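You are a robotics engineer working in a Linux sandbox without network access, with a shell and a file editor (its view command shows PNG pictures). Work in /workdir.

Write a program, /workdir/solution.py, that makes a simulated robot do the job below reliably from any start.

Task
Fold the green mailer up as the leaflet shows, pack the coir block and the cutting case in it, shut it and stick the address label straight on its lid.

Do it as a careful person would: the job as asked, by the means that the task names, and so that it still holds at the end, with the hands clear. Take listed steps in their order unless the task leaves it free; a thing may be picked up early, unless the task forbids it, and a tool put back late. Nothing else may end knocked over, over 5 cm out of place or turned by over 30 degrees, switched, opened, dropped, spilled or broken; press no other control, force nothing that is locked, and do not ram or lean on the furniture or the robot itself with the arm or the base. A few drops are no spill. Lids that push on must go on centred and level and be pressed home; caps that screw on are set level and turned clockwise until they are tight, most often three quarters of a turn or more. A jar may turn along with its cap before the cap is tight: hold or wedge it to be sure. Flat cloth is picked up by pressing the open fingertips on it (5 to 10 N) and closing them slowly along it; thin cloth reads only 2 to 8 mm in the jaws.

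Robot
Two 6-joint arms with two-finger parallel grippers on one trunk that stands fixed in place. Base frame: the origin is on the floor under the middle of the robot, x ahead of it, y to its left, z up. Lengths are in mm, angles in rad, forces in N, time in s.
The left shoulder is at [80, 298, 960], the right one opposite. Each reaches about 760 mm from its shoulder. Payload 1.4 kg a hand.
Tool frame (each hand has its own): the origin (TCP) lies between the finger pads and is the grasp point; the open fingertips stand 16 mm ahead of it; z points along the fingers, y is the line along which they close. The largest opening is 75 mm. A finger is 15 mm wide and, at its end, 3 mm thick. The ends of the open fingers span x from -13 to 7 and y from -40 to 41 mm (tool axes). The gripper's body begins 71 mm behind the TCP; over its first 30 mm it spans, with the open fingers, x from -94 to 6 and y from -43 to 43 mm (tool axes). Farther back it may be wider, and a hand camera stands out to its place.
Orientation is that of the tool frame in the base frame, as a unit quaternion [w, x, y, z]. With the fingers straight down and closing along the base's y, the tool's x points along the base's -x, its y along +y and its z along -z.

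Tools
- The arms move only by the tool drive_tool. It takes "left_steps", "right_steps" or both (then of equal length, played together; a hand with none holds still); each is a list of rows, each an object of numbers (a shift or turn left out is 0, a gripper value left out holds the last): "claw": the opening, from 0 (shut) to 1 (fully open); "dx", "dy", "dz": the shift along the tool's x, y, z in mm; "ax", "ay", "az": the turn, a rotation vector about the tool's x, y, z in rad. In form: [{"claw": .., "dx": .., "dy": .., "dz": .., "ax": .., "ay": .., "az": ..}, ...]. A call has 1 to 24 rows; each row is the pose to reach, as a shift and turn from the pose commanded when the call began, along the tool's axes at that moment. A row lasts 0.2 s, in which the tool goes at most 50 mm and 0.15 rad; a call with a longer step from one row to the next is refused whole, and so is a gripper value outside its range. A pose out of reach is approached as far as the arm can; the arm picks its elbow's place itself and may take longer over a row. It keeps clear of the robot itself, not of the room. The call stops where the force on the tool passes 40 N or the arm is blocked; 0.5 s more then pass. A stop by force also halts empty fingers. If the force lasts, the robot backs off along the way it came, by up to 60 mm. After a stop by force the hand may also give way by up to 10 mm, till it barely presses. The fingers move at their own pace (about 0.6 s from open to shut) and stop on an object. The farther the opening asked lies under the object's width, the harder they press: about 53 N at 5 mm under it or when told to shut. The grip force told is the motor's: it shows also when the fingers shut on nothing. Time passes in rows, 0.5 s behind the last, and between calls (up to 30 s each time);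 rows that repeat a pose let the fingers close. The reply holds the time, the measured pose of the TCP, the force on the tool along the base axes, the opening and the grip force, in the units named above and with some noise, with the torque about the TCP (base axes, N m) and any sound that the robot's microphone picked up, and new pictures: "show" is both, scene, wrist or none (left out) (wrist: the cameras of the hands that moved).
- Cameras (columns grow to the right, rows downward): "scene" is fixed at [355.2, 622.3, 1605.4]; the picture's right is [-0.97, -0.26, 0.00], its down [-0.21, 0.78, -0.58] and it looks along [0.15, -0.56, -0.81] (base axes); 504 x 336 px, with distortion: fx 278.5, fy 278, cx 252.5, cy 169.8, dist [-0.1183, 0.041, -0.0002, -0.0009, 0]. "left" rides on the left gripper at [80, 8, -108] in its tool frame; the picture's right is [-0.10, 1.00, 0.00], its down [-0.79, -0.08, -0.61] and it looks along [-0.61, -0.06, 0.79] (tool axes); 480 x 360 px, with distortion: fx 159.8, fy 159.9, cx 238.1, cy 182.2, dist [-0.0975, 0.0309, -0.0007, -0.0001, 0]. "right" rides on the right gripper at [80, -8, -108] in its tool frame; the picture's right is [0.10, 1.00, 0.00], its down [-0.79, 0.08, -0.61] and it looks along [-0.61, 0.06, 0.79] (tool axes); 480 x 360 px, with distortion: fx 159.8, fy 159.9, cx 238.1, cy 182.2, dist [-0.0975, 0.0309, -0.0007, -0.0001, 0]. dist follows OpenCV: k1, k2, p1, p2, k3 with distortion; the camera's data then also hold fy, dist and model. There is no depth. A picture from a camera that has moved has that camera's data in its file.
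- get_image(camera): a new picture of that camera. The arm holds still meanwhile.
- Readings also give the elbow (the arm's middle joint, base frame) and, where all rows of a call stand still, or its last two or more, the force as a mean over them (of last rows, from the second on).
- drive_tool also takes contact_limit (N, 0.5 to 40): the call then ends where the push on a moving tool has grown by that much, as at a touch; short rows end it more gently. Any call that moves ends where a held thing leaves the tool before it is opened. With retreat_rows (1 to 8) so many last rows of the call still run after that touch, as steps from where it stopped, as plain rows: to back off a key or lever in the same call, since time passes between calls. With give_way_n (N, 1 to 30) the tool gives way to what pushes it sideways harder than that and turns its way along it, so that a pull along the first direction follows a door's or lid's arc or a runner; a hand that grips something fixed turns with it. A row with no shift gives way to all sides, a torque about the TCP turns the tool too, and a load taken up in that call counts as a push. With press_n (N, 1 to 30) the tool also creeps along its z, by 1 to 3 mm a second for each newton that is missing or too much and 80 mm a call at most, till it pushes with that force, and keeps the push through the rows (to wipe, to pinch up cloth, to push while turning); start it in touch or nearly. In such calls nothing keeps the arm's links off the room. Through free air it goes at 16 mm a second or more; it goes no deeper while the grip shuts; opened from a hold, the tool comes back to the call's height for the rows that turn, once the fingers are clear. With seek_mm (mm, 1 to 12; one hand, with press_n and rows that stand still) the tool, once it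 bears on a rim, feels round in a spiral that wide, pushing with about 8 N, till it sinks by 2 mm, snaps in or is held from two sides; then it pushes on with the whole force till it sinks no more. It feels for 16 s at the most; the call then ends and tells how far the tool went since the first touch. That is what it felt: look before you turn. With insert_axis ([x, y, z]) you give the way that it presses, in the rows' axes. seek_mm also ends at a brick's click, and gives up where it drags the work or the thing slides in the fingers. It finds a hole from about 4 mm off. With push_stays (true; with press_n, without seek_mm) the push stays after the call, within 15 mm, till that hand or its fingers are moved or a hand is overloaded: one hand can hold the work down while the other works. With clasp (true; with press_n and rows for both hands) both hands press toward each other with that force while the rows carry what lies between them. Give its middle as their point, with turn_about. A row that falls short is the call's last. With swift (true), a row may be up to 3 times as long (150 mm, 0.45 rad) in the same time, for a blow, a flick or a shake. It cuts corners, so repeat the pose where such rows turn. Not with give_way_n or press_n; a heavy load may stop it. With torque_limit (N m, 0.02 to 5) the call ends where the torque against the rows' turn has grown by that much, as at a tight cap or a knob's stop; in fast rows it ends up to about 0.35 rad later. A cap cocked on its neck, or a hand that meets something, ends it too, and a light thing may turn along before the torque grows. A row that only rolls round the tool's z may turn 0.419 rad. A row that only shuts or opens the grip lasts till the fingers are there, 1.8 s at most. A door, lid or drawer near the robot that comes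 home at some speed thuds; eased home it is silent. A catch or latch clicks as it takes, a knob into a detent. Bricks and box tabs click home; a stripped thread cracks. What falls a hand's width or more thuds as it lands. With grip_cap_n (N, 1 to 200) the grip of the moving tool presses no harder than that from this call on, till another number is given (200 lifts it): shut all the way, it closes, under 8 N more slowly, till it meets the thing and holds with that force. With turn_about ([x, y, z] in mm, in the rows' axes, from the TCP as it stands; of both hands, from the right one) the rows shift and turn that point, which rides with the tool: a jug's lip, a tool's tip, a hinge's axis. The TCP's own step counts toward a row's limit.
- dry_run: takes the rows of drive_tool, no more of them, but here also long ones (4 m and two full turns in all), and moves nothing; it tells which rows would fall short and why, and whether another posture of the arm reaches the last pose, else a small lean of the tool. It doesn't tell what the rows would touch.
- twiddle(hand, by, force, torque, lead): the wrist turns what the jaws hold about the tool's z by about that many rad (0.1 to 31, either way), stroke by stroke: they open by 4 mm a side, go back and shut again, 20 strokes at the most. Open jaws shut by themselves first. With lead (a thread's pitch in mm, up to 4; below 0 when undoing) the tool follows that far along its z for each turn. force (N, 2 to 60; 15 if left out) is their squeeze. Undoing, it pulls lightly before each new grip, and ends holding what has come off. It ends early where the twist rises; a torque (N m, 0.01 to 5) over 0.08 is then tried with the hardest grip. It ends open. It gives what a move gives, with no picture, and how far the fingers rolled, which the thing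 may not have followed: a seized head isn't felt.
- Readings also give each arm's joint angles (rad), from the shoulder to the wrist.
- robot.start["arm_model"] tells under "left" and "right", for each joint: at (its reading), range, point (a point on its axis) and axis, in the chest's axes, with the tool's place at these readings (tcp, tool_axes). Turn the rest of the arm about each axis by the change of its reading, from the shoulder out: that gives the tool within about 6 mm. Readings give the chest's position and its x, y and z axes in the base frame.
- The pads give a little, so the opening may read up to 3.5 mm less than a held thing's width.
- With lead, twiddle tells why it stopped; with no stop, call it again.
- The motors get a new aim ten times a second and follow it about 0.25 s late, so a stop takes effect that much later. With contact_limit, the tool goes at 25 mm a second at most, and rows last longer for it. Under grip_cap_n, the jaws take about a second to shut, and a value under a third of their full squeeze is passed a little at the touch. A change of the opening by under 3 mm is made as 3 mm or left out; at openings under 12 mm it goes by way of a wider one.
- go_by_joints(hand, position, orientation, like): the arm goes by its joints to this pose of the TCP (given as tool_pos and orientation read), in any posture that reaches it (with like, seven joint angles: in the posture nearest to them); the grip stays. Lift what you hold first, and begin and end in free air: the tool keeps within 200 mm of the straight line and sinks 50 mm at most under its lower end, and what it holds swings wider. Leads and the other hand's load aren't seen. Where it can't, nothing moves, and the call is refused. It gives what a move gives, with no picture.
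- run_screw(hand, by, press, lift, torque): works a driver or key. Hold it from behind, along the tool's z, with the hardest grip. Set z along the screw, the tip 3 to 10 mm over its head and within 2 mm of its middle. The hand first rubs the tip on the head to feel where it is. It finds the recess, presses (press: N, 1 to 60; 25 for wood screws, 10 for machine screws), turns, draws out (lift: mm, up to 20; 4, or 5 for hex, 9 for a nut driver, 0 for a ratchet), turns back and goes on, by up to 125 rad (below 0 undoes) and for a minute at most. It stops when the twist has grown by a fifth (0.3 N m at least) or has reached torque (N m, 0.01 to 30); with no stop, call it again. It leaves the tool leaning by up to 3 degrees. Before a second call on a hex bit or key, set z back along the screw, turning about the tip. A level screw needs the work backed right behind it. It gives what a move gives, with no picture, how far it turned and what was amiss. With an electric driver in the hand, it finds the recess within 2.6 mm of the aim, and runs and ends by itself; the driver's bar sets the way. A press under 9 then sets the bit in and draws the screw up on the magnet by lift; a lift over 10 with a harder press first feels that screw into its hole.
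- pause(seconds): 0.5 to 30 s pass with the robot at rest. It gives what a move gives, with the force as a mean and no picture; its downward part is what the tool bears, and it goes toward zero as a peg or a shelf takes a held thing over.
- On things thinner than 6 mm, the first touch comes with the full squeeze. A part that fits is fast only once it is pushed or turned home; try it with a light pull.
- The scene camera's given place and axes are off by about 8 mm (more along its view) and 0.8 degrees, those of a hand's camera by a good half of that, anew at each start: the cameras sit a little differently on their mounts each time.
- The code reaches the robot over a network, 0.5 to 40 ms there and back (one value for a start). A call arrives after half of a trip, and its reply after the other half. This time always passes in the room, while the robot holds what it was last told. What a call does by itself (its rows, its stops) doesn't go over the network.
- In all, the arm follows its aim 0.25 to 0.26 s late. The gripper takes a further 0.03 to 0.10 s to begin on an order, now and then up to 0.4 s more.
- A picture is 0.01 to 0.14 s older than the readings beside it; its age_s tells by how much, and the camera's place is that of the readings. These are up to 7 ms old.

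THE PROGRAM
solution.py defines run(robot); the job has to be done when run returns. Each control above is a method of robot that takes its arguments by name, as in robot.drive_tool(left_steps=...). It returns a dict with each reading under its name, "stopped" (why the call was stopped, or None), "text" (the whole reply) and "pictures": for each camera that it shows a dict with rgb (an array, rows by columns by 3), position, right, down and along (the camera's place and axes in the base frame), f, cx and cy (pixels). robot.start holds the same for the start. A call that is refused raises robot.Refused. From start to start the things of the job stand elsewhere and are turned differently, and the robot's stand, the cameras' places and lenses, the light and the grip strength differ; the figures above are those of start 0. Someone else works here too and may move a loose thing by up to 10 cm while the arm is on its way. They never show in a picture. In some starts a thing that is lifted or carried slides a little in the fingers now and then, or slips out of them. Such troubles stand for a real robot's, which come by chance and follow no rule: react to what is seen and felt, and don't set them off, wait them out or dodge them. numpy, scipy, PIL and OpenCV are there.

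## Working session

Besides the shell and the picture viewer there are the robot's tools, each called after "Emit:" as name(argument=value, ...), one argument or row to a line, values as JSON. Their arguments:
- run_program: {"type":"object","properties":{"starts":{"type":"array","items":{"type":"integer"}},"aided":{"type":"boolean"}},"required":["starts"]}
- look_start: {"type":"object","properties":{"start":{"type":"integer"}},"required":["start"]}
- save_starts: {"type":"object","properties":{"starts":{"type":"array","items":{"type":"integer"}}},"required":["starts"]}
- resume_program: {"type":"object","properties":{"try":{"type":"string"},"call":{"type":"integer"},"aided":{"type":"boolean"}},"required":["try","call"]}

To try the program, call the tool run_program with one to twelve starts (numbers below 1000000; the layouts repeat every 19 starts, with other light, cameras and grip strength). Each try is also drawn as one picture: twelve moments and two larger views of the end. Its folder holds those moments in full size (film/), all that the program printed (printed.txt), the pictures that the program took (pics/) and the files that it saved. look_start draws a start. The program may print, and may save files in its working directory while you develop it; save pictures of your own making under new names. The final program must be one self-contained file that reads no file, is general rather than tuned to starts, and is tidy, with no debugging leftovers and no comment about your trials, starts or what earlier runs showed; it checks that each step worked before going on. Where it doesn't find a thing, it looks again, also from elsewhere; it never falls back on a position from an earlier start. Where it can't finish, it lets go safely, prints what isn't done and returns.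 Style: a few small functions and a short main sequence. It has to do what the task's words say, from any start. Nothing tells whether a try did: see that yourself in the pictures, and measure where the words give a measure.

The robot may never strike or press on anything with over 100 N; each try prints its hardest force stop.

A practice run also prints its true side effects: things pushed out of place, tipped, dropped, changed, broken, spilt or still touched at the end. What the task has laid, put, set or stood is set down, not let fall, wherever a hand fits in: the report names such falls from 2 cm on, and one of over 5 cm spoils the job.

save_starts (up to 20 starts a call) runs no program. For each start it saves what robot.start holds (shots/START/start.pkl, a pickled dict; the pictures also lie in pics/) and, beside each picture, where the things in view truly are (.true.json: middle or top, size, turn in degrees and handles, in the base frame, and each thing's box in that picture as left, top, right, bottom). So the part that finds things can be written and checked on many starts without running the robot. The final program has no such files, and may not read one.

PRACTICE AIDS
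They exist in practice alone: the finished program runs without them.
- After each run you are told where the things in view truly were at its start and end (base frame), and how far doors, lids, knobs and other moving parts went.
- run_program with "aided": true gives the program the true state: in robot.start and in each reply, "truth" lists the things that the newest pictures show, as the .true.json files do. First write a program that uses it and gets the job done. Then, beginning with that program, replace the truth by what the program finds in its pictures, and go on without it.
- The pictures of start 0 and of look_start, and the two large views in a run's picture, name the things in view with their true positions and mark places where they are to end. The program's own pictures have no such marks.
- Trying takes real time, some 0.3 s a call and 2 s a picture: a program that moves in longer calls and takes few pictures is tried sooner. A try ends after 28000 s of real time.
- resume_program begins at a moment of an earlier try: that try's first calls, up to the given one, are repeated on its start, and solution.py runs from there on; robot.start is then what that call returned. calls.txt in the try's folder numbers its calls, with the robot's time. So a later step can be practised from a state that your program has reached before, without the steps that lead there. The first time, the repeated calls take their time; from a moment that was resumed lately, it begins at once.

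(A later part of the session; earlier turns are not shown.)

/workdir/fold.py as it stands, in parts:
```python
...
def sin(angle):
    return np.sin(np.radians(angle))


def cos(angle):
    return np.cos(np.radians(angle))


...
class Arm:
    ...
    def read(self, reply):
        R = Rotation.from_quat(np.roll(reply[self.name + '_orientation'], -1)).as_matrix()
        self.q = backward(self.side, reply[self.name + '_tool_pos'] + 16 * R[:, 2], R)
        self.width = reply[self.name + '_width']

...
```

```bash
cd /workdir && python3 - <<'E'
import cv2,numpy as np
fs=[('105_start48',197),('105_start46',172),('105_start55',192),('105_start48',202),('105_start46',177),('105_start55',197)]
ims=[]
for r,c in fs:
    im=cv2.imread(f'runs/{r}/c{c:03d}_right.jpg'); cv2.putText(im,f'{r} {c}',(3,14),0,0.5,(0,255,255),1); ims.append(im)
cv2.imwrite('tmp/c.png',np.vstack([np.hstack(ims[:3]),np.hstack(ims[3:])]))
E
for r in $(ls runs | grep -E '^(09[0-9]|10[0-9])_' | sort -n); do f=runs/$r/log.txt; if grep -q '===== fold_right_side' $f; then echo "$r $(sed -n '/===== fold_right_side/,/===== lean/p' $f | grep -E 'LOOK raise_side' | head -1 | sed -E 's/.*(\[[^t]*tilt[^e]*err [^a-z]*) .*(Router:[0-9/?-]+).*/\1 \2/') | $(sed -n '/===== fold_right_side/,/===== lean/p' $f | grep -E ' raise_side r' | head -4| sed -E 's/.* d //; s/ w .*//' | tr '\n' ' ')"; fi; done | tail -45
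```

```text
091_start16 [401 131   1] 23.9 tilt [0.3 0.1] err [ 0.6 -0.2] -0.3 Router:10/9 | [-2  4 -3]  186 LOOK raise_side r 0.88/182 [401 131   1] 23.9 tilt [0.3 0.1] err [ 0.6 -0.2] -0.3 front:87/? back:86/86 lid:5/4 Lfear:-9/-12 Rfear:89/88 Rbear:90/91 Router:10/9 Rtop:3/5 Rinner:2/4 [-1  7  1]  [-9  8 -8]  
091_start17 [408 135   3] 24.4 tilt [0.4 0. ] err [-1.4 -3.3] 0.2 Router:9/9 | [-2  3 -3]  184 LOOK raise_side r 0.95/173 [408 135   3] 24.4 tilt [0.4 0. ] err [-1.4 -3.3] 0.2 front:87/? back:85/86 lid:6/4 Lfear:-10/? Rfear:88/88 Rbear:89/94 Router:9/9 Rtop:4/5 Rinner:4/4 [-1  7  0]  [-9  8 -7]  
091_start18 [358 179  -1] 28.4 tilt [0.2 0.2] err [-1.5 -1.8] 0.3 Router:8/8 | [-1  0 -2]  189 LOOK raise_side r 0.94/185 [358 179  -1] 28.4 tilt [0.2 0.2] err [-1.5 -1.8] 0.3 front:87/? back:87/87 lid:4/3 Lfear:-13/? Rfear:88/88 Rbear:90/93 Router:8/8 Rtop:4/5 Rinner:3/4 [-1  6  1]  [ -9   7 -10]  
091_start9 [417 138   1] 23.7 tilt [ 0.4 -0.3] err [2.3 2.5] -0.6 Router:9/9 | [-1  2 -2]  173 LOOK raise_side r 0.93/196 [417 138   1] 23.7 tilt [ 0.4 -0.3] err [2.3 2.5] -0.6 front:87/? back:86/86 lid:4/4 Lfear:-13/? Rfear:88/87 Rbear:90/93 Router:9/9 Rtop:4/5 Rinner:3/4 [0 6 2]  [-10   8  -7]  
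096_start16 [388 156   3] 24.8 tilt [0.9 0.1] err [ 0.3 -0. ] 0.0 Router:9/10 | [-3  3 -3]  [-2  3 -1]  211 LOOK raise_side r 0.88/171 [388 156   3] 24.8 tilt [0.9 0.1] err [ 0.3 -0. ] 0.0 front:88/? back:89/89 lid:5/3 Lfear:-13/-12 Rfear:89/88 Rbear:92/91 Router:9/10 Rtop:4/? Rinner:4/5 [-1  6  0]  
098_start20 [344 221   1] 32.4 tilt [0.4 0.1] err [-3.2 -0.7] 0.4 Router:9/9 | [-2  2 -3]  198 LOOK raise_side r 0.92/189 [344 221   1] 32.4 tilt [0.4 0.1] err [-3.2 -0.7] 0.4 front:88/87 back:88/88 lid:4/3 Lfear:-14/? Rfear:88/87 Rbear:89/92 Router:9/9 Rtop:3/5 Rinner:2/4 [-2  7  0]  [-9  9 -9]  
098_start22 [397 135   2] 25.2 tilt [0.9 0.2] err [-1.3 -3.6] 0.1 Router:7/7 | [-1  2 -3]  191 LOOK raise_side r 0.93/177 [397 135   2] 25.2 tilt [0.9 0.2] err [-1.3 -3.6] 0.1 front:88/? back:83/83 lid:7/6 Lfear:-11/? Rfear:89/88 Rbear:90/92 Router:7/7 Rtop:3/4 Rinner:2/3 [-1  6  1]  [-10   8 -10]  
098_start23 [385 175  -1] 28.4 tilt [-0.   0.2] err [-0.9  3.7] -0.2 Router:8/8 | [-2  2 -2]  205 LOOK raise_side r 0.90/178 [385 175  -1] 28.4 tilt [-0.   0.2] err [-0.9  3.7] -0.2 front:88/? back:87/87 lid:5/5 Lfear:-13/? Rfear:89/87 Rbear:89/92 Router:8/8 Rtop:4/4 Rinner:2/4 [0 6 1]  [-11   7 -10]  
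098_start25 [401 181  -2] 24.1 tilt [ 0.1 -0. ] err [0.1 3. ] 0.6 Router:8/8 | [-1  0 -1]  181 LOOK raise_side r 0.91/189 [401 181  -2] 24.1 tilt [ 0.1 -0. ] err [0.1 3. ] 0.6 front:87/? back:85/85 lid:7/6 Lfear:-13/? Rfear:88/87 Rbear:89/91 Router:8/8 Rtop:3/4 Rinner:2/4 [0 6 1]  [-10   6  -9]  
098_start26 [450 124   0] 24.2 tilt [0.3 0.1] err [0.2 0.1] -0.1 Router:9/8 | [-2  3 -3]  184 LOOK raise_side r 0.85/169 [450 124   0] 24.2 tilt [0.3 0.1] err [0.2 0.1] -0.1 front:87/? back:88/87 lid:4/3 Lfear:-11/? Rfear:88/88 Rbear:90/92 Router:9/8 Rtop:5/4 Rinner:4/4 [-1  6 -1]  [-10   7  -9]  
098_start28 [412 136   1] 24.4 tilt [ 0.3 -0.1] err [1.9 2.7] -0.3 Router:8/10 | [-2  2 -2]  176 LOOK raise_side r 0.92/175 [412 136   1] 24.4 tilt [ 0.3 -0.1] err [1.9 2.7] -0.3 front:87/87 back:86/87 lid:4/3 Lfear:-12/? Rfear:88/88 Rbear:89/92 Router:8/10 Rtop:4/6 Rinner:4/5 [-1  5  0]  [-10   8  -9]  
098_start30 [363 175   2] 32.2 tilt [0.6 0.1] err [-1.7 -0.4] 0.2 Router:8/8 | [-2  3 -3]  186 LOOK raise_side r 0.93/185 [363 175   2] 32.2 tilt [0.6 0.1] err [-1.7 -0.4] 0.2 front:87/? back:86/86 lid:6/5 Lfear:-13/-13 Rfear:89/89 Rbear:90/92 Router:8/8 Rtop:3/4 Rinner:2/4 [-2  7 -1]  [-10  10  -8]  
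098_start33 [397 124   4] 24.1 tilt [ 0.7 -0. ] err [ 0.6 -0.7] -0.6 Router:8/7 | [-1  2 -2]  237 LOOK raise_side r 0.93/191 [397 124   4] 24.1 tilt [ 0.7 -0. ] err [ 0.6 -0.7] -0.6 front:88/? back:85/84 lid:5/6 Lfear:-10/? Rfear:88/88 Rbear:91/91 Router:8/7 Rtop:3/4 Rinner:2/4 [-1  6  0]  [-9 10 -8]  
098_start34 [395 131   0] 24.2 tilt [0.7 0.5] err [-1.6 -1. ] -0.0 Router:8/6 | [-2  1 -3]  181 LOOK raise_side r 0.92/169 [395 131   0] 24.2 tilt [0.7 0.5] err [-1.6 -1. ] -0.0 front:87/87 back:81/80 lid:7/7 flap:5/5 Lfear:-13/? Rfear:88/88 Rbear:90/92 Router:8/6 Rtop:1/4 Rinner:0/3 [0 5 1]  [-9  8 -6]  
098_start36 [395 128   3] 24.7 tilt [ 0.4 -0.4] err [ 0.1 -3. ] -0.0 Router:5/9 | [-2  3 -3]  190 LOOK raise_side r 0.91/176 [395 128   3] 24.7 tilt [ 0.4 -0.4] err [ 0.1 -3. ] -0.0 front:87/? back:85/86 lid:5/4 Lfear:-12/? Rfear:88/88 Rbear:90/94 Router:5/9 Rtop:1/5 Rinner:1/5 [-1  7  1]  [-9 10 -8]  
102_start20 [347 222   1] 32.2 tilt [0.5 0.1] err [-3.2 -0.7] 0.7 Router:9/8 | [-2  2 -3]  198 LOOK raise_side r 0.92/190 [347 222   1] 32.2 tilt [0.5 0.1] err [-3.2 -0.7] 0.7 front:88/? back:87/87 lid:3/4 Lfear:-14/-14 Rfear:88/86 Rbear:89/90 Router:9/8 Rtop:3/5 Rinner:2/4 [-1  6 -1]  [-9  8 -9]  
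102_start21 [398 131  -1] 23.9 tilt [0.1 0.2] err [-0.8  1.5] 0.1 Router:8/8 | [-3  2 -4]  173 LOOK raise_side r 0.88/184 [398 131  -1] 23.9 tilt [0.1 0.2] err [-0.8  1.5] 0.1 front:88/? back:85/86 lid:5/4 Lfear:-14/? Rfear:88/88 Rbear:90/91 Router:8/8 Rtop:4/5 Rinner:4/4 [-1  5  2]  [-12   7 -10]  
102_start24 [395 150  -1] 24.6 tilt [0.3 0.2] err [-2.7  1.6] 0.3 Router:9/8 | [-3  1 -3]  184 LOOK raise_side r 0.90/165 [395 150  -1] 24.6 tilt [0.3 0.2] err [-2.7  1.6] 0.3 front:87/? back:88/88 Lfear:-11/? Rfear:89/89 Rbear:91/93 Router:9/8 Rtop:3/4 Rinner:2/4 [0 6 1]  [-10   6  -9]  
102_start25 [401 180  -1] 24.1 tilt [0.  0.1] err [0.1 2.6] 0.6 Router:8/8 | [-2  0 -2]  189 LOOK raise_side r 0.92/189 [401 180  -1] 24.1 tilt [0.  0.1] err [0.1 2.6] 0.6 front:88/? back:87/87 lid:6/5 Lfear:-13/? Rfear:88/87 Rbear:89/91 Router:8/8 Rtop:3/5 Rinner:2/4 [-1  6  1]  [-11   6  -9]  
102_start26 [448 141   0] 24.2 tilt [ 0.6 -0.1] err [ 0.9 -0.2] -0.1 Router:7/7 | [-2  2 -4]  184 LOOK raise_side r 0.88/168 [448 141   0] 24.2 tilt [ 0.6 -0.1] err [ 0.9 -0.2] -0.1 front:87/? back:86/85 lid:4/4 Lfear:-11/? Rfear:88/89 Rbear:90/91 Router:7/7 Rtop:3/4 Rinner:1/3 [-1  6 -1]  [-11   7 -11]  
102_start27 [353 223   1] 32.6 tilt [0.4 0.1] err [-2.4  2.2] 0.6 Router:10/9 | [-3  2 -3]  176 LOOK raise_side r 0.92/174 [353 223   1] 32.6 tilt [0.4 0.1] err [-2.4  2.2] 0.6 front:88/? back:90/90 Lfear:-12/? Rfear:88/89 Rbear:90/92 Router:10/9 Rtop:4/5 Rinner:4/4 [  0 -23 -10]  [ -9 -28  -7]  
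102_start28 [402 133   1] 24.3 tilt [ 0.4 -0.3] err [2.2 2.3] -0.5 Router:4/9 | [-2  3 -3]  176 LOOK raise_side r 0.90/180 [402 133   1] 24.3 tilt [ 0.4 -0.3] err [2.2 2.3] -0.5 front:87/86 back:84/85 lid:6/4 Lfear:-12/? Rfear:88/88 Rbear:89/90 Router:4/9 Rtop:1/5 Rinner:1/5 [0 6 1]  [-9  9 -9]  
102_start29 [403 129   2] 24.6 tilt [ 0.5 -0. ] err [-0.5 -2. ] -0.2 Router:9/8 | [-1  1  1]  196 LOOK raise_side r 0.90/171 [403 129   2] 24.6 tilt [ 0.5 -0. ] err [-0.5 -2. ] -0.2 front:87/? back:86/86 lid:5/4 Lfear:-10/-12 Rfear:88/89 Rbear:90/91 Router:9/8 Rtop:4/5 Rinner:2/4 [-1  7  1]  [-9 10 -9]  
102_start31 [414 132   2] 24.5 tilt [ 0.7 -0.2] err [1.1 3.7] 0.3 Router:6/9 | [-1  2 -3]  231 LOOK raise_side r 0.91/169 [414 132   2] 24.5 tilt [ 0.7 -0.2] err [1.1 3.7] 0.3 front:87/? back:86/87 flap:4/4 Lfear:-12/? Rfear:89/89 Rbear:91/90 Router:6/9 Rtop:0/5 Rinner:0/5 [-1  7  1]  [-11   8 -10]  
102_start33 [413 133   5] 24.4 tilt [ 1.2 -0. ] err [ 0.8 -1.3] -0.4 Router:7/6 | [-2  1 -2]  237 LOOK raise_side r 0.94/187 [413 133   5] 24.4 tilt [ 1.2 -0. ] err [ 0.8 -1.3] -0.4 front:88/? back:84/84 lid:5/6 Lfear:-13/? Rfear:88/89 Rbear:91/90 Router:7/6 Rtop:3/4 Rinner:2/3 [0 6 1]  [-10  10 -10]  
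104_start21 [407 137  -1] 24.3 tilt [0.4 0.2] err [-1.1  1.3] 0.0 Router:8/8 | [-2  2 -2]  199 LOOK raise_side r 0.93/195 [407 137  -1] 24.3 tilt [0.4 0.2] err [-1.1  1.3] 0.0 front:88/? back:83/84 lid:6/5 Lfear:-13/? Rfear:88/87 Rbear:90/92 Router:8/8 Rtop:3/4 Rinner:2/4 [-1  6  1]  [-11   6  -9]  
104_start25 [406 183  -1] 24.2 tilt [0.2 0.1] err [-0.4  2.8] -0.0 Router:8/7 | [-1  0 -1]  182 LOOK raise_side r 0.93/191 [406 183  -1] 24.2 tilt [0.2 0.1] err [-0.4  2.8] -0.0 front:88/? back:88/88 lid:5/4 Lfear:-13/? Rfear:88/88 Rbear:89/91 Router:8/7 Rtop:3/4 Rinner:2/4 [-1  6  1]  [-11   6 -10]  
104_start28 [403 126   0] 24.4 tilt [ 0.2 -0.1] err [1.9 2.1] -0.4 Router:4/10 | [-2  3 -2]  176 LOOK raise_side r 0.88/179 [403 126   0] 24.4 tilt [ 0.2 -0.1] err [1.9 2.1] -0.4 front:87/? back:86/86 lid:5/4 Lfear:-13/-13 Rfear:88/88 Rbear:89/90 Router:4/10 Rtop:4/6 Rinner:4/5 [0 6 1]  [-9  9 -9]  
104_start32 [402 180   0] 24.3 tilt [ 0.2 -0.1] err [-0.9 -2.4] 0.0 Router:8/10 | [-2  1 -1]  190 LOOK raise_side r 0.90/173 [402 180   0] 24.3 tilt [ 0.2 -0.1] err [-0.9 -2.4] 0.0 front:87/? back:89/90 Lfear:-11/? Rfear:88/89 Rbear:89/92 Router:8/10 Rtop:2/6 Rinner:2/5 [-3  7  0]  [-9  7 -9]  
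104_start35 [415 136   2] 24.8 tilt [0.6 0. ] err [0.1 0.6] 0.1 Router:7/10 | [ 0  3 -3]  189 LOOK raise_side r 0.92/185 [415 136   2] 24.8 tilt [0.6 0. ] err [0.1 0.6] 0.1 front:88/? back:85/86 lid:4/3 Lfear:-12/? Rfear:88/89 Rbear:90/94 Router:7/10 Rtop:2/6 Rinner:2/5 [0 6 1]  [-9  7 -9]  
104_start37 [354 183   0] 28.2 tilt [0.3 0.2] err [-3.  -1.8] 0.1 Router:9/8 | [-1  1  1]  191 LOOK raise_side r 0.92/194 [354 183   0] 28.2 tilt [0.3 0.2] err [-3.  -1.8] 0.1 front:87/? back:88/88 lid:3/3 Lfear:-12/? Rfear:88/88 Rbear:89/92 Router:9/8 Rtop:3/5 Rinner:3/4 [-2  6  0]  [-9  7 -9]  
104_start40 [403 134  -1] 24.3 tilt [0.2 0.2] err [-0.8  1.5] 0.1 Router:8/8 | [-1  1 -2]  174 LOOK raise_side r 0.94/205 [403 134  -1] 24.3 tilt [0.2 0.2] err [-0.8  1.5] 0.1 front:88/? back:85/86 lid:5/5 Lfear:-13/? Rfear:88/88 Rbear:91/91 Router:8/8 Rtop:4/5 Rinner:3/4 [2 6 0]  [-9  8 -8]  
104_start41 [394 133   4] 25.1 tilt [1.  0.1] err [-1.5 -3.5] 0.3 Router:7/7 | [-1  2 -1]  191 LOOK raise_side r 0.93/190 [394 133   4] 25.1 tilt [1.  0.1] err [-1.5 -3.5] 0.3 front:87/? back:84/84 lid:5/5 Lfear:-14/? Rfear:88/87 Rbear:90/93 Router:7/7 Rtop:4/4 Rinner:3/4 [0 6 1]  [ -9   8 -10]  
104_start43 [379 144  -2] 24.0 tilt [-0.1  0. ] err [-2.6  2.1] 0.3 Router:8/8 | [-2  0 -1]  263 LOOK raise_side r 0.86/172 [379 144  -2] 24.0 tilt [-0.1  0. ] err [-2.6  2.1] 0.3 front:87/? back:87/87 lid:4/3 Lfear:-12/-14 Rfear:88/88 Rbear:90/91 Router:8/8 Rtop:4/4 Rinner:4/4 [0 5 2]  [-8  6 -8]  
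104_start45 [450 117  -3] 24.3 tilt [-0.1  0. ] err [ 0.6 -1.1] 0.0 Router:8/9 | [-3  3 -2]  180 LOOK raise_side r 0.89/180 [450 117  -3] 24.3 tilt [-0.1  0. ] err [ 0.6 -1.1] 0.0 front:88/? back:88/88 lid:3/3 Lfear:-13/? Rfear:88/88 Rbear:90/89 Router:8/9 Rtop:4/5 Rinner:4/4 [-1  6  0]  [-11   6  -9]  
105_start32 [403 184   1] 24.3 tilt [0.6 0.1] err [-1.2 -2.9] 0.0 Router:10/9 | [-2  1 -1]  190 LOOK raise_side r 0.91/186 [403 184   1] 24.3 tilt [0.6 0.1] err [-1.2 -2.9] 0.0 front:87/? back:88/89 Lfear:-9/? Rfear:88/89 Rbear:90/92 Router:10/9 Rtop:4/5 Rinner:3/5 [-3  7  2]  [-10   7 -11]  
105_start38 [396 185   0] 28.1 tilt [0.4 0.2] err [-2.  -0.7] 0.0 Router:7/6 | [-2  2 -4]  183 LOOK raise_side r 0.91/179 [396 185   0] 28.1 tilt [0.4 0.2] err [-2.  -0.7] 0.0 front:88/? back:87/87 lid:5/4 Lfear:-10/? Rfear:88/89 Rbear:90/90 Router:7/6 Rtop:2/4 [-1  8  0]  [ -9  10 -10]  
105_start40 [408 135   0] 24.3 tilt [0.5 0.1] err [-0.5  0.9] 0.0 Router:9/8 | [ 0  2 -3]  174 LOOK raise_side r 0.94/202 [408 135   0] 24.3 tilt [0.5 0.1] err [-0.5  0.9] 0.0 front:87/? back:86/86 lid:4/4 Lfear:-11/? Rfear:88/87 Rbear:91/91 Router:9/8 Rtop:3/5 Rinner:3/4 [2 5 0]  [-9  8 -8]  
105_start42 [388 172   0] 28.6 tilt [0.2 0.1] err [-1.6  3.5] -0.0 Router:9/8 | [-1  2 -3]  205 LOOK raise_side r 0.90/187 [388 172   0] 28.6 tilt [0.2 0.1] err [-1.6  3.5] -0.0 front:88/? back:86/87 lid:6/5 Lfear:-14/? Rfear:88/89 Rbear:90/93 Router:9/8 Rtop:3/5 Rinner:2/4 [ 0  6 -1]  [-10   8  -8]  
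105_start46 [323 209   2] 32.7 tilt [1.1 0. ] err [-2.9  3.3] -0.0 Router:6/6 | [-1  1 -3]  172 LOOK raise_side r 0.84/157 [323 209   2] 32.7 tilt [1.1 0. ] err [-2.9  3.3] -0.0 front:88/? back:86/86 lid:4/5 Lfear:-12/? Rfear:88/86 Rbear:87/38 Router:6/6 Rtop:4/5 Rinner:4/5 [-3 10  1]  [-14   8 -15]  
105_start48 [404 132   2] 24.7 tilt [0.8 0.2] err [-1.3 -3. ] -0.1 Router:10/8 | [-1  2 -1]  197 LOOK raise_side r 0.88/188 [404 132   2] 24.7 tilt [0.8 0.2] err [-1.3 -3. ] -0.1 front:88/? back:85/85 lid:4/4 Lfear:-12/-12 Rfear:88/90 Rbear:90/95 Router:10/8 Rtop:5/5 Rinner:4/5 [-1  6  1]  [-9  8 -8]  
105_start49 [357 162   2] 36.3 tilt [ 0.5 -0. ] err [-1.8 -0.2] 0.2 Router:10/9 | [-4  4 -2]  184 LOOK raise_side r 0.87/193 [357 162   2] 36.3 tilt [ 0.5 -0. ] err [-1.8 -0.2] 0.2 front:87/? back:85/85 lid:5/5 Lfear:-15/-14 Rfear:88/88 Rbear:90/92 Router:10/9 Rtop:3/5 Rinner:2/4 [-2  7  0]  [-10   8  -9]  
105_start53 [415 143   1] 24.2 tilt [1.  0.1] err [-1.3  0.1] -0.0 Router:8/7 | [-3  2 -4]  183 LOOK raise_side r 0.92/197 [415 143   1] 24.2 tilt [1.  0.1] err [-1.3  0.1] -0.0 front:87/? back:84/83 lid:4/5 flap:4/4 Lfear:-12/? Rfear:88/88 Rbear:91/93 Router:8/7 Rtop:2/4 Rinner:2/4 [1 6 0]  [-9  8 -8]  
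105_start55 [383 122   3] 24.4 tilt [ 0.6 -0.1] err [-1.8 -3.9] 0.2 Router:3/8 | [-2  1 -3]  192 LOOK raise_side r 0.86/164 [383 122   3] 24.4 tilt [ 0.6 -0.1] err [-1.8 -3.9] 0.2 front:88/? back:84/84 lid:4/5 Lfear:-12/? Rfear:88/86 Rbear:87/39 Router:3/8 Rtop:4/6 Rinner:4/5 [-2  9  2]  [-14   8 -14]  
105_start62 [398 152  -2] 24.6 tilt [0.2 0.1] err [-1.8  1.2] 0.4 Router:9/8 | [-2  2 -2]  182 LOOK raise_side r 0.95/182 [398 152  -2] 24.6 tilt [0.2 0.1] err [-1.8  1.2] 0.4 front:87/? back:87/87 lid:3/3 Lfear:-12/? Rfear:88/87 Rbear:91/94 Router:9/8 Rtop:3/5 Rinner:2/4 [-1  7  3]  [-10   7  -9]  
```

View /workdir/tmp/c.png

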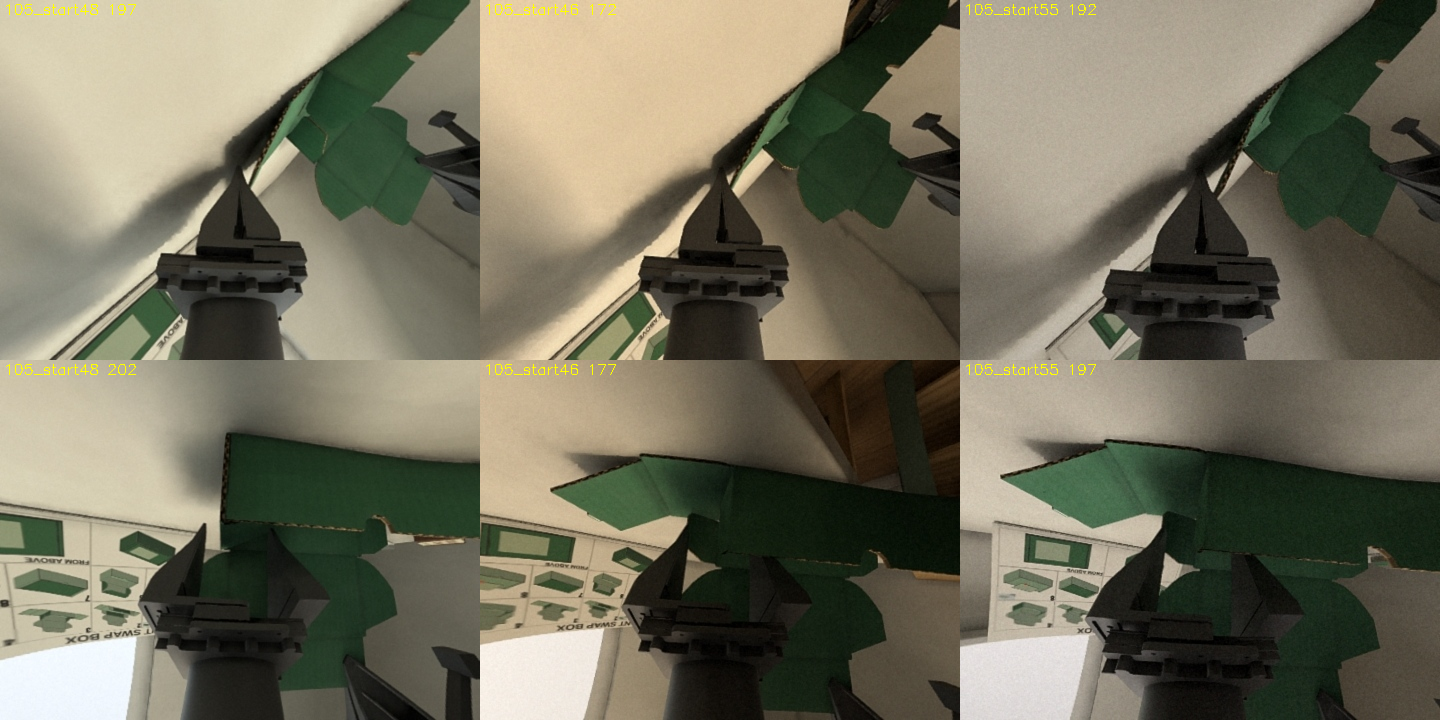

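```bash
cd /workdir && for r in 105_start48 105_start46 105_start55; do echo "### $r"; sed -n '/===== fold_right_ears/,/===== fold_right_side/p' runs/$r/log.txt | cut -c1-190; done; for r in $(ls runs | grep -E '^(098|10[0-9])_' | sort -n); do f=runs/$r/log.txt; if grep -q '===== fold_right_side' $f; then echo "$r $(sed -n '/===== fold_right_ears/,/===== fold_right_side/p' $f | grep -E 'LOOK fold_ear ' | head -1 | sed -E 's/.*\] ([0-9.]+ tilt[^e]*err [^a-z]*) .*(back:[0-9/?-]+).*/\1 \2/') | $(sed -n '/===== fold_right_ears/,/===== fold_right_side/p' $f | grep -E '^[0-9]+ fold_ear r' | head -3| sed -E 's/.* d //; s/ w .*//' | tr '\n' ' ')"; fi; done | tail -45
```

```text
### 105_start48
===== fold_right_ears call 166 477s
   spot fold_right_ears<run [425. 140.] 24 edge 235
167 carry l [150  65 181] d [ 1 -3  4] w 2.1 
168 fold_right_ears l [ 55  50 181] d [3 0 1] w 2.1 
170 LOOK fold_right_ears r 0.95/226 [426 138  -1] 23.7 tilt [ 0.3 -0.5] err [ 2.5 -2.2] -0.6 front:88/? back:85/86 lid:6/4 Lfear:-11/-12 Rfear:-13/-12
171 set_back l [ 67  50 181] d [ 2  1 -2] w 2.1 
173 LOOK fold_ear r 0.95/89 [427 138   1] 23.8 tilt [ 0.2 -0.1] err [ 3.2 -1.3] -0.4 front:88/? back:80/82 lid:7/4 Lfear:-11/? Rfear:-13/-12
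174 fold_ear r [  75 -127   12] d [2 0 2] 
175 fold_ear r [ 33 -60  19] d [1 2 2] 
177 fold_ear r [  24 -138   91] d [-1 -2 -3] 
179 LOOK fold_ear r 0.98/166 [415 135   1] 23.8 tilt [0.3 0.2] err [ 0.1 -0.7] -0.5 front:89/? back:78/79 lid:5/4 Lfear:-11/? Rfear:-12/-12 Rbear:88/95
180 fold_ear r [ -73 -127   15] d [-2  2 -1] 
181 fold_ear r [-28 -62  16] d [-4  2  0] 
183 fold_ear r [ -21 -138   86] d [-1 -1 -2] 
186 seat_front r [-56 -55  42] d [ 4 -2  1] 
187 seat_front r [-76 -55 104] d [-1  0  0] 
189 LOOK fold_ears r 0.93/229 [416 134  -1] 23.8 tilt [-0.  -0.3] err [ 1.1 -2.4] -0.5 front:89/? back:78/78 lid:4/4 Lfear:-11/? Rfear:88/90 Rbear:89/95
===== fold_right_side call 189 571s
### 105_start46
===== fold_right_ears call 141 414s
   spot fold_right_ears<run [365. 230.] 32 edge 284
142 carry l [196 161 183] d [ 0 -1  1] w 2.1 
143 fold_right_ears l [ 55  50 181] d [ 1  1 -1] w 2.1 
145 LOOK fold_right_ears r 0.94/187 [360 225   0] 32.0 tilt [ 0.1 -0.7] err [0.7 3.6] 0.0 front:86/? back:83/84 lid:5/4 Lfear:-12/? Rfear:-12/-13
146 set_back l [ 67  50 181] d [4 1 0] w 2.1 
148 LOOK fold_ear r 0.92/90 [360 225   1] 32.3 tilt [ 0.2 -0. ] err [1.1 3.9] 0.4 front:86/? back:79/81 lid:7/4 Lfear:-12/? Rfear:-12/-13
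149 fold_ear r [  75 -127   11] d [1 0 1] 
150 fold_ear r [ 33 -60  19] d [ 10 -28  -1] 
152 fold_ear r [  24 -138   91] d [ 0 -2 -4] 
154 LOOK fold_ear r 0.90/133 [325 212   2] 32.0 tilt [ 1.1 -0.4] err [1.6 4.8] -0.5 front:86/? back:69/70 lid:6/4 flap:2/9 Lfear:-12/? Rfear:-12/-13 Rbear:88/38
155 fold_ear r [ -74 -127   14] d [ 0  0 -2] 
156 fold_ear r [-29 -62  17] d [-4  0 -1] 
158 fold_ear r [ -22 -138   88] d [ 2 -2  0] 
161 seat_front r [-56 -55  42] d [ 3 -1  1] 
162 seat_front r [-76 -55 104] d [ 0 -1  0] 
164 LOOK fold_ears r 0.83/193 [325 211   0] 32.5 tilt [0.8 0. ] err [1.3 4.7] -0.0 front:96/? back:71/70 lid:5/5 flap:4/9 Lfear:-12/? Rfear:88/86 Rbear:87/38
===== fold_right_side call 164 531s
### 105_start55
===== fold_right_ears call 161 457s
   spot fold_right_ears<run [425. 140.] 24 edge 286
162 carry l [145  74 181] d [ 1 -6  4] w 2.0 
163 fold_right_ears l [ 55  50 181] d [ 5 -1  1] w 2.0 
165 LOOK fold_right_ears r 0.94/215 [434 136   0] 23.4 tilt [ 0.1 -0.7] err [ 3.9 -3.1] -0.1 front:89/? back:86/86 lid:6/5 Lfear:-13/? Rfear:-13/-12
166 set_back l [ 67  50 181] d [ 1 -1 -2] w 2.0 
168 LOOK fold_ear r 0.88/71 [434 137   1] 23.6 tilt [ 0.2 -0.1] err [ 4.  -1.9] 0.1 front:89/? back:79/81 lid:9/5 Lfear:-13/? Rfear:-13/-12
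169 fold_ear r [  75 -127   11] d [ 0  0 -1] 
170 fold_ear r [ 33 -60  19] d [  5 -21  -4] 
172 fold_ear r [  24 -138   91] d [-2 -2 -3] 
174 LOOK fold_ear r 0.89/121 [390 132   3] 23.5 tilt [ 1.1 -0.1] err [ 4.1 -1.8] -0.7 front:89/? back:69/69 lid:7/6 flap:-1/9 Lfear:-13/? Rfear:-12/-12 Rbear:88/39
175 fold_ear r [ -73 -127   15] d [-1  2 -1] 
176 fold_ear r [-28 -62  16] d [-5  1  0] 
178 fold_ear r [ -21 -138   86] d [-1 -2 -1] 
181 seat_front r [-56 -55  42] d [ 2 -1  0] 
182 seat_front r [-76 -55 104] d [ 1 -1  0] 
184 LOOK fold_ears r 0.81/185 [389 130   1] 23.8 tilt [ 0.7 -0.5] err [ 3.2 -1.8] -0.5 front:95/? back:69/68 lid:5/6 flap:2/9 Lfear:-13/? Rfear:88/86 Rbear:87/39
===== fold_right_side call 184 566s
098_start20 31.3 tilt [-0.2 -0.1] err [0.4 1.7] 0.2 back:78/80 | [1 0 0]  [2 2 1]  [-1 -2 -5]  
098_start22 23.7 tilt [0. 0.] err [ 1.4 -2.3] 0.0 back:76/78 | [ 1 -2  0]  [2 2 1]  [ 0 -1 -3]  
098_start23 27.5 tilt [0. 0.] err [2.  5.1] -0.6 back:75/77 | [ 1 -2  0]  [2 1 1]  [-2 -1 -4]  
098_start25 23.5 tilt [0.1 0. ] err [3.6 2.6] 0.5 back:78/80 | [ 0 -1  0]  [0 0 1]  [-1 -1 -3]  
098_start26 23.3 tilt [-0.1  0. ] err [2.8 0.2] -0.2 back:79/81 | [ 2 -1  1]  [3 0 3]  [-1 -2 -4]  
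098_start28 23.9 tilt [ 0.1 -0.1] err [4.9 3.7] -0.4 back:79/81 | [ 1 -1  1]  [2 0 1]  [-1 -2 -3]  
098_start30 31.0 tilt [ 0.1 -0. ] err [1.2 2.3] -0.4 back:78/80 | [ 2 -1  1]  [3 1 3]  [-1 -2 -2]  
098_start33 22.9 tilt [ 0.  -0.1] err [4.2 2.8] -1.3 back:77/79 | [ 2 -1  0]  [3 1 2]  [-1 -1 -3]  
098_start34 22.9 tilt [0.2 0. ] err [2.3 1.4] -0.6 back:77/78 | [ 1 -1  2]  [3 1 2]  [ 0 -1 -4]  
098_start36 23.7 tilt [-0.3  0. ] err [ 3.4 -1.7] 0.2 back:77/80 | [1 0 0]  [1 1 1]  [-1 -2 -2]  
102_start20 31.2 tilt [-0.3 -0.1] err [0.8 1.1] 0.5 back:78/80 | [1 0 1]  [1 1 1]  [-1 -1 -4]  
102_start21 23.4 tilt [-0.2  0.2] err [3.  2.3] -0.1 back:79/80 | [ 0 -1  0]  [1 1 0]  [-1 -1 -4]  
102_start24 23.7 tilt [-0.4  0.1] err [0.3 2.9] 0.2 back:81/84 | [1 0 0]  [2 0 1]  [ 0 -2 -3]  
102_start25 23.5 tilt [ 0.3 -0. ] err [4.5 3.2] -0.0 back:78/80 | [1 0 1]  [0 0 0]  [ 0 -2 -3]  
102_start26 23.1 tilt [-0.1 -0. ] err [3.3 0.9] -0.4 back:79/81 | [ 0 -1 -2]  [1 0 3]  [-2 -2 -4]  
102_start27 32.2 tilt [ 0.4 -0.2] err [0.7 4.2] 0.2 back:81/83 | [2 0 3]  [2 0 2]  [-2  0 -3]  
102_start28 23.5 tilt [ 0.2 -0.1] err [4.7 3.5] -0.7 back:78/80 | [ 1 -2  0]  [2 0 1]  [-1 -2 -3]  
102_start29 23.7 tilt [-0. -0.] err [ 3.2 -0.2] -0.5 back:78/80 | [2 0 2]  [1 2 3]  [-1 -1 -3]  
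102_start31 24.1 tilt [ 0.1 -0.2] err [3.5 5.7] -0.2 back:79/81 | [ 3 -2  2]  [2 2 1]  [-2 -1 -5]  
102_start33 22.5 tilt [ 0.1 -0.2] err [4.2 2.4] -1.0 back:78/80 | [ 2 -2  1]  [1 0 1]  [-1 -2 -4]  
104_start21 23.1 tilt [0.1 0.1] err [3.1 2.9] -0.4 back:79/80 | [ 0 -1  0]  [1 1 2]  [-1 -1 -2]  
104_start25 23.7 tilt [ 0.1 -0. ] err [2.8 3.4] 0.7 back:80/82 | [ 1 -1  1]  [1 0 1]  [-2 -1 -3]  
104_start28 24.0 tilt [ 0.1 -0. ] err [4.8 3.2] -0.3 back:77/79 | [ 1 -2  1]  [2 1 1]  [-1 -2 -3]  
104_start32 23.8 tilt [ 0.3 -0.2] err [ 2.3 -2. ] -0.5 back:81/83 | [ 0 -1  1]  [1 2 0]  [ 0 -3 -3]  
104_start35 24.3 tilt [ 0.2 -0.2] err [2.7 1.6] 0.0 back:80/82 | [ 1 -1  1]  [3 2 3]  [-1 -2 -3]  
104_start37 27.3 tilt [ 0.1 -0.1] err [ 0.9 -0.9] 0.0 back:80/82 | [ 1 -1  2]  [2 0 2]  [ 0 -2 -3]  
104_start40 23.4 tilt [ 0.1 -0. ] err [2.9 2. ] -0.1 back:80/81 | [ 2 -1  1]  [2 1 2]  [ 1 -2 -3]  
104_start41 23.5 tilt [ 0.  -0.1] err [ 1.3 -1.5] -0.0 back:77/80 | [ 1 -1 -1]  [2 1 1]  [ 0 -1 -3]  
104_start43 23.4 tilt [0.1 0.1] err [0.3 2.3] 0.4 back:79/81 | [ 2 -1 -1]  [2 0 0]  [-1 -1 -3]  
104_start45 23.9 tilt [ 0.3 -0.1] err [ 3.2 -0.6] -0.4 back:80/82 | [ 1 -1  1]  [2 1 3]  [-1 -2 -4]  
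105_start32 23.6 tilt [ 0.1 -0.2] err [ 2.1 -2.3] 0.1 back:81/83 | [ 0 -1  2]  [1 2 0]  [-1 -2 -3]  
105_start38 27.1 tilt [ 0.1 -0. ] err [ 0.2 -0.6] 0.3 back:78/80 | [ 1 -1  2]  [1 0 2]  [-1 -1 -3]  
105_start40 23.4 tilt [0. 0.] err [2.8 2.2] -0.1 back:80/82 | [2 0 0]  [3 1 3]  [ 0 -2 -3]  
105_start42 28.1 tilt [0.  0.1] err [2.4 5.4] -0.0 back:77/78 | [ 1 -2  3]  [3 2 3]  [-1 -2 -5]  
105_start46 32.3 tilt [ 0.2 -0. ] err [1.1 3.9] 0.4 back:79/81 | [1 0 1]  [ 10 -28  -1]  [ 0 -2 -4]  
105_start48 23.8 tilt [ 0.2 -0.1] err [ 3.2 -1.3] -0.4 back:80/82 | [2 0 2]  [1 2 2]  [-1 -2 -3]  
105_start49 35.8 tilt [ 0.1 -0.2] err [1.3 1.4] -0.3 back:79/80 | [ 2 -1  2]  [2 2 5]  [-2 -1 -3]  
105_start53 23.3 tilt [ 0. -0.] err [3.3 1.6] -0.2 back:80/81 | [0 0 1]  [2 1 2]  [-1 -2 -5]  
105_start55 23.6 tilt [ 0.2 -0.1] err [ 4.  -1.9] 0.1 back:79/81 | [ 0  0 -1]  [  5 -21  -4]  [-2 -2 -3]  
105_start62 23.8 tilt [ 0. -0.] err [1. 3.] 0.3 back:80/82 | [3 2 0]  [3 2 0]  [-1 -1 -3]  
```

```bash
cd /workdir && cat > tmp/earshift.py <<'E'
import re,glob,sys,numpy as np
for r in sorted(glob.glob('runs/09[1-9]_*')+glob.glob('runs/1*')):
    t=open(r+'/log.txt').read() if glob.glob(r+'/log.txt') else ''
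    if '===== fold_right_ears' not in t: continue
    s=t.split('===== fold_right_ears')[1].split('=====')[0]
    L=re.findall(r'LOOK fold_ear r \S+ \[\s*(-?\d+)\s+(-?\d+)\s+(-?\d+)\] (\S+) tilt \[(.*?)\] err \[\s*(\S+)\s+(\S+?)\s*\].*?back:(\d+)/(\S+)(.*)',s)
    if len(L)<2: continue
    a,b=L[:2]
    pa=np.array([float(a[0])-float(a[5]),float(a[1])-float(a[6])]); pb=np.array([float(b[0])-float(b[5]),float(b[1])-float(b[6])])
    y=np.radians(float(a[3])); d=pb-pa
    l=re.findall(r'set_back l \[.*?\] d (\[.*?\])',s)
    print(r[5:], 'du %.0f'%(d@[np.cos(y),np.sin(y)]), 'back',a[8],b[8], 'setback lag',l[0], re.findall(r'Rbear:\S+',b[9]))
E
python3 tmp/earshift.py
```

```text
091_start0 du -8 back 78 77 setback lag [ 7 -2  0] ['Rbear:88/94']
091_start1 du -4 back 79 78 setback lag [ 7 -1  0] ['Rbear:88/92']
091_start10 du -4 back 82 81 setback lag [ 2  1 -3] ['Rbear:88/92']
091_start11 du -1 back 81 80 setback lag [ 3 -3 -1] ['Rbear:88/93']
091_start12 du -1 back 81 81 setback lag [ 5  4 -2] ['Rbear:88/91']
091_start13 du -1 back 82 82 setback lag [ 5  3 -3] ['Rbear:88/92']
091_start14 du -1 back 78 78 setback lag [ 5 -4  3] ['Rbear:88/91']
091_start15 du -2 back 81 80 setback lag [6 0 2] ['Rbear:88/91']
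091_start16 du -1 back 81 80 setback lag [ 5  1 -2] ['Rbear:88/91']
091_start17 du -1 back 81 80 setback lag [ 3  0 -3] ['Rbear:88/94']
091_start18 du -2 back 82 81 setback lag [ 4  1 -2] ['Rbear:88/93']
091_start9 du -2 back 81 80 setback lag [ 3  1 -4] ['Rbear:88/93']
098_start20 du -1 back 80 79 setback lag [ 6  0 -1] ['Rbear:88/92']
098_start22 du -1 back 78 78 setback lag [ 6 -1 -1] ['Rbear:88/92']
098_start23 du -1 back 77 77 setback lag [ 8 -2 -1] ['Rbear:88/92']
098_start25 du -1 back 80 80 setback lag [ 3  0 -3] ['Rbear:88/91']
098_start26 du -1 back 81 81 setback lag [ 4 -1  0] ['Rbear:88/92']
098_start28 du -1 back 81 80 setback lag [ 4  2 -3] ['Rbear:88/92']
098_start30 du -1 back 80 80 setback lag [ 4 -1 -4] ['Rbear:88/92']
098_start33 du -1 back 79 79 setback lag [ 6 -2 -2] ['Rbear:88/91']
098_start34 du -1 back 78 78 setback lag [ 9 -2  2] ['Rbear:88/92']
098_start36 du -3 back 80 79 setback lag [ 3  1 -4] ['Rbear:88/94']
102_start20 du -0 back 80 80 setback lag [5 0 0] ['Rbear:88/90']
102_start21 du -2 back 80 80 setback lag [ 6  0 -2] ['Rbear:88/91']
102_start24 du -1 back 84 83 setback lag [ 2  0 -3] ['Rbear:88/93']
102_start25 du -1 back 80 79 setback lag [ 2  1 -4] ['Rbear:88/91']
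102_start26 du -1 back 81 81 setback lag [ 4 -1  2] ['Rbear:88/91']
102_start27 du -2 back 83 82 setback lag [ 4  3 -4] ['Rbear:88/92']
102_start28 du -1 back 80 80 setback lag [ 5  1 -2] ['Rbear:88/90']
102_start29 du 0 back 80 80 setback lag [ 4  0 -2] ['Rbear:88/91']
102_start31 du -0 back 81 81 setback lag [ 6  3 -3] ['Rbear:88/90']
102_start33 du -0 back 80 80 setback lag [ 3 -3 -1] ['Rbear:88/90']
104_start21 du -1 back 80 80 setback lag [5 0 1] ['Rbear:88/92']
104_start25 du -1 back 82 82 setback lag [ 0  1 -4] ['Rbear:88/91']
104_start28 du -0 back 79 79 setback lag [ 5  2 -4] ['Rbear:88/90']
104_start32 du -0 back 83 83 setback lag [ 2  2 -4] ['Rbear:88/92']
104_start35 du -3 back 82 82 setback lag [ 2  3 -4] ['Rbear:88/94']
104_start37 du -2 back 82 82 setback lag [ 4 -1  0] ['Rbear:88/92']
104_start40 du -2 back 81 81 setback lag [ 4  0 -2] ['Rbear:88/91']
104_start41 du -2 back 80 80 setback lag [ 5 -2 -1] ['Rbear:88/93']
104_start43 du -0 back 81 81 setback lag [ 5  0 -3] ['Rbear:88/91']
104_start45 du -1 back 82 82 setback lag [ 3  2 -3] ['Rbear:88/89']
105_start32 du -1 back 83 83 setback lag [ 3  1 -2] ['Rbear:88/92']
105_start38 du -1 back 80 80 setback lag [ 6 -2 -1] ['Rbear:88/90']
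105_start40 du -1 back 82 81 setback lag [ 3  2 -3] ['Rbear:88/91']
105_start42 du -2 back 78 78 setback lag [ 8 -1 -2] ['Rbear:88/93']
105_start46 du -37 back 81 70 setback lag [4 1 0] ['Rbear:88/38']
105_start48 du -10 back 82 79 setback lag [ 2  1 -2] ['Rbear:88/95']
105_start49 du -2 back 80 80 setback lag [ 4  0 -2] ['Rbear:88/92']
105_start53 du -2 back 81 81 setback lag [ 5 -1  1] ['Rbear:88/93']
105_start55 du -42 back 81 69 setback lag [ 1 -1 -2] ['Rbear:88/39']
105_start62 du -1 back 82 82 setback lag [ 4  2 -2] ['Rbear:88/94']
```

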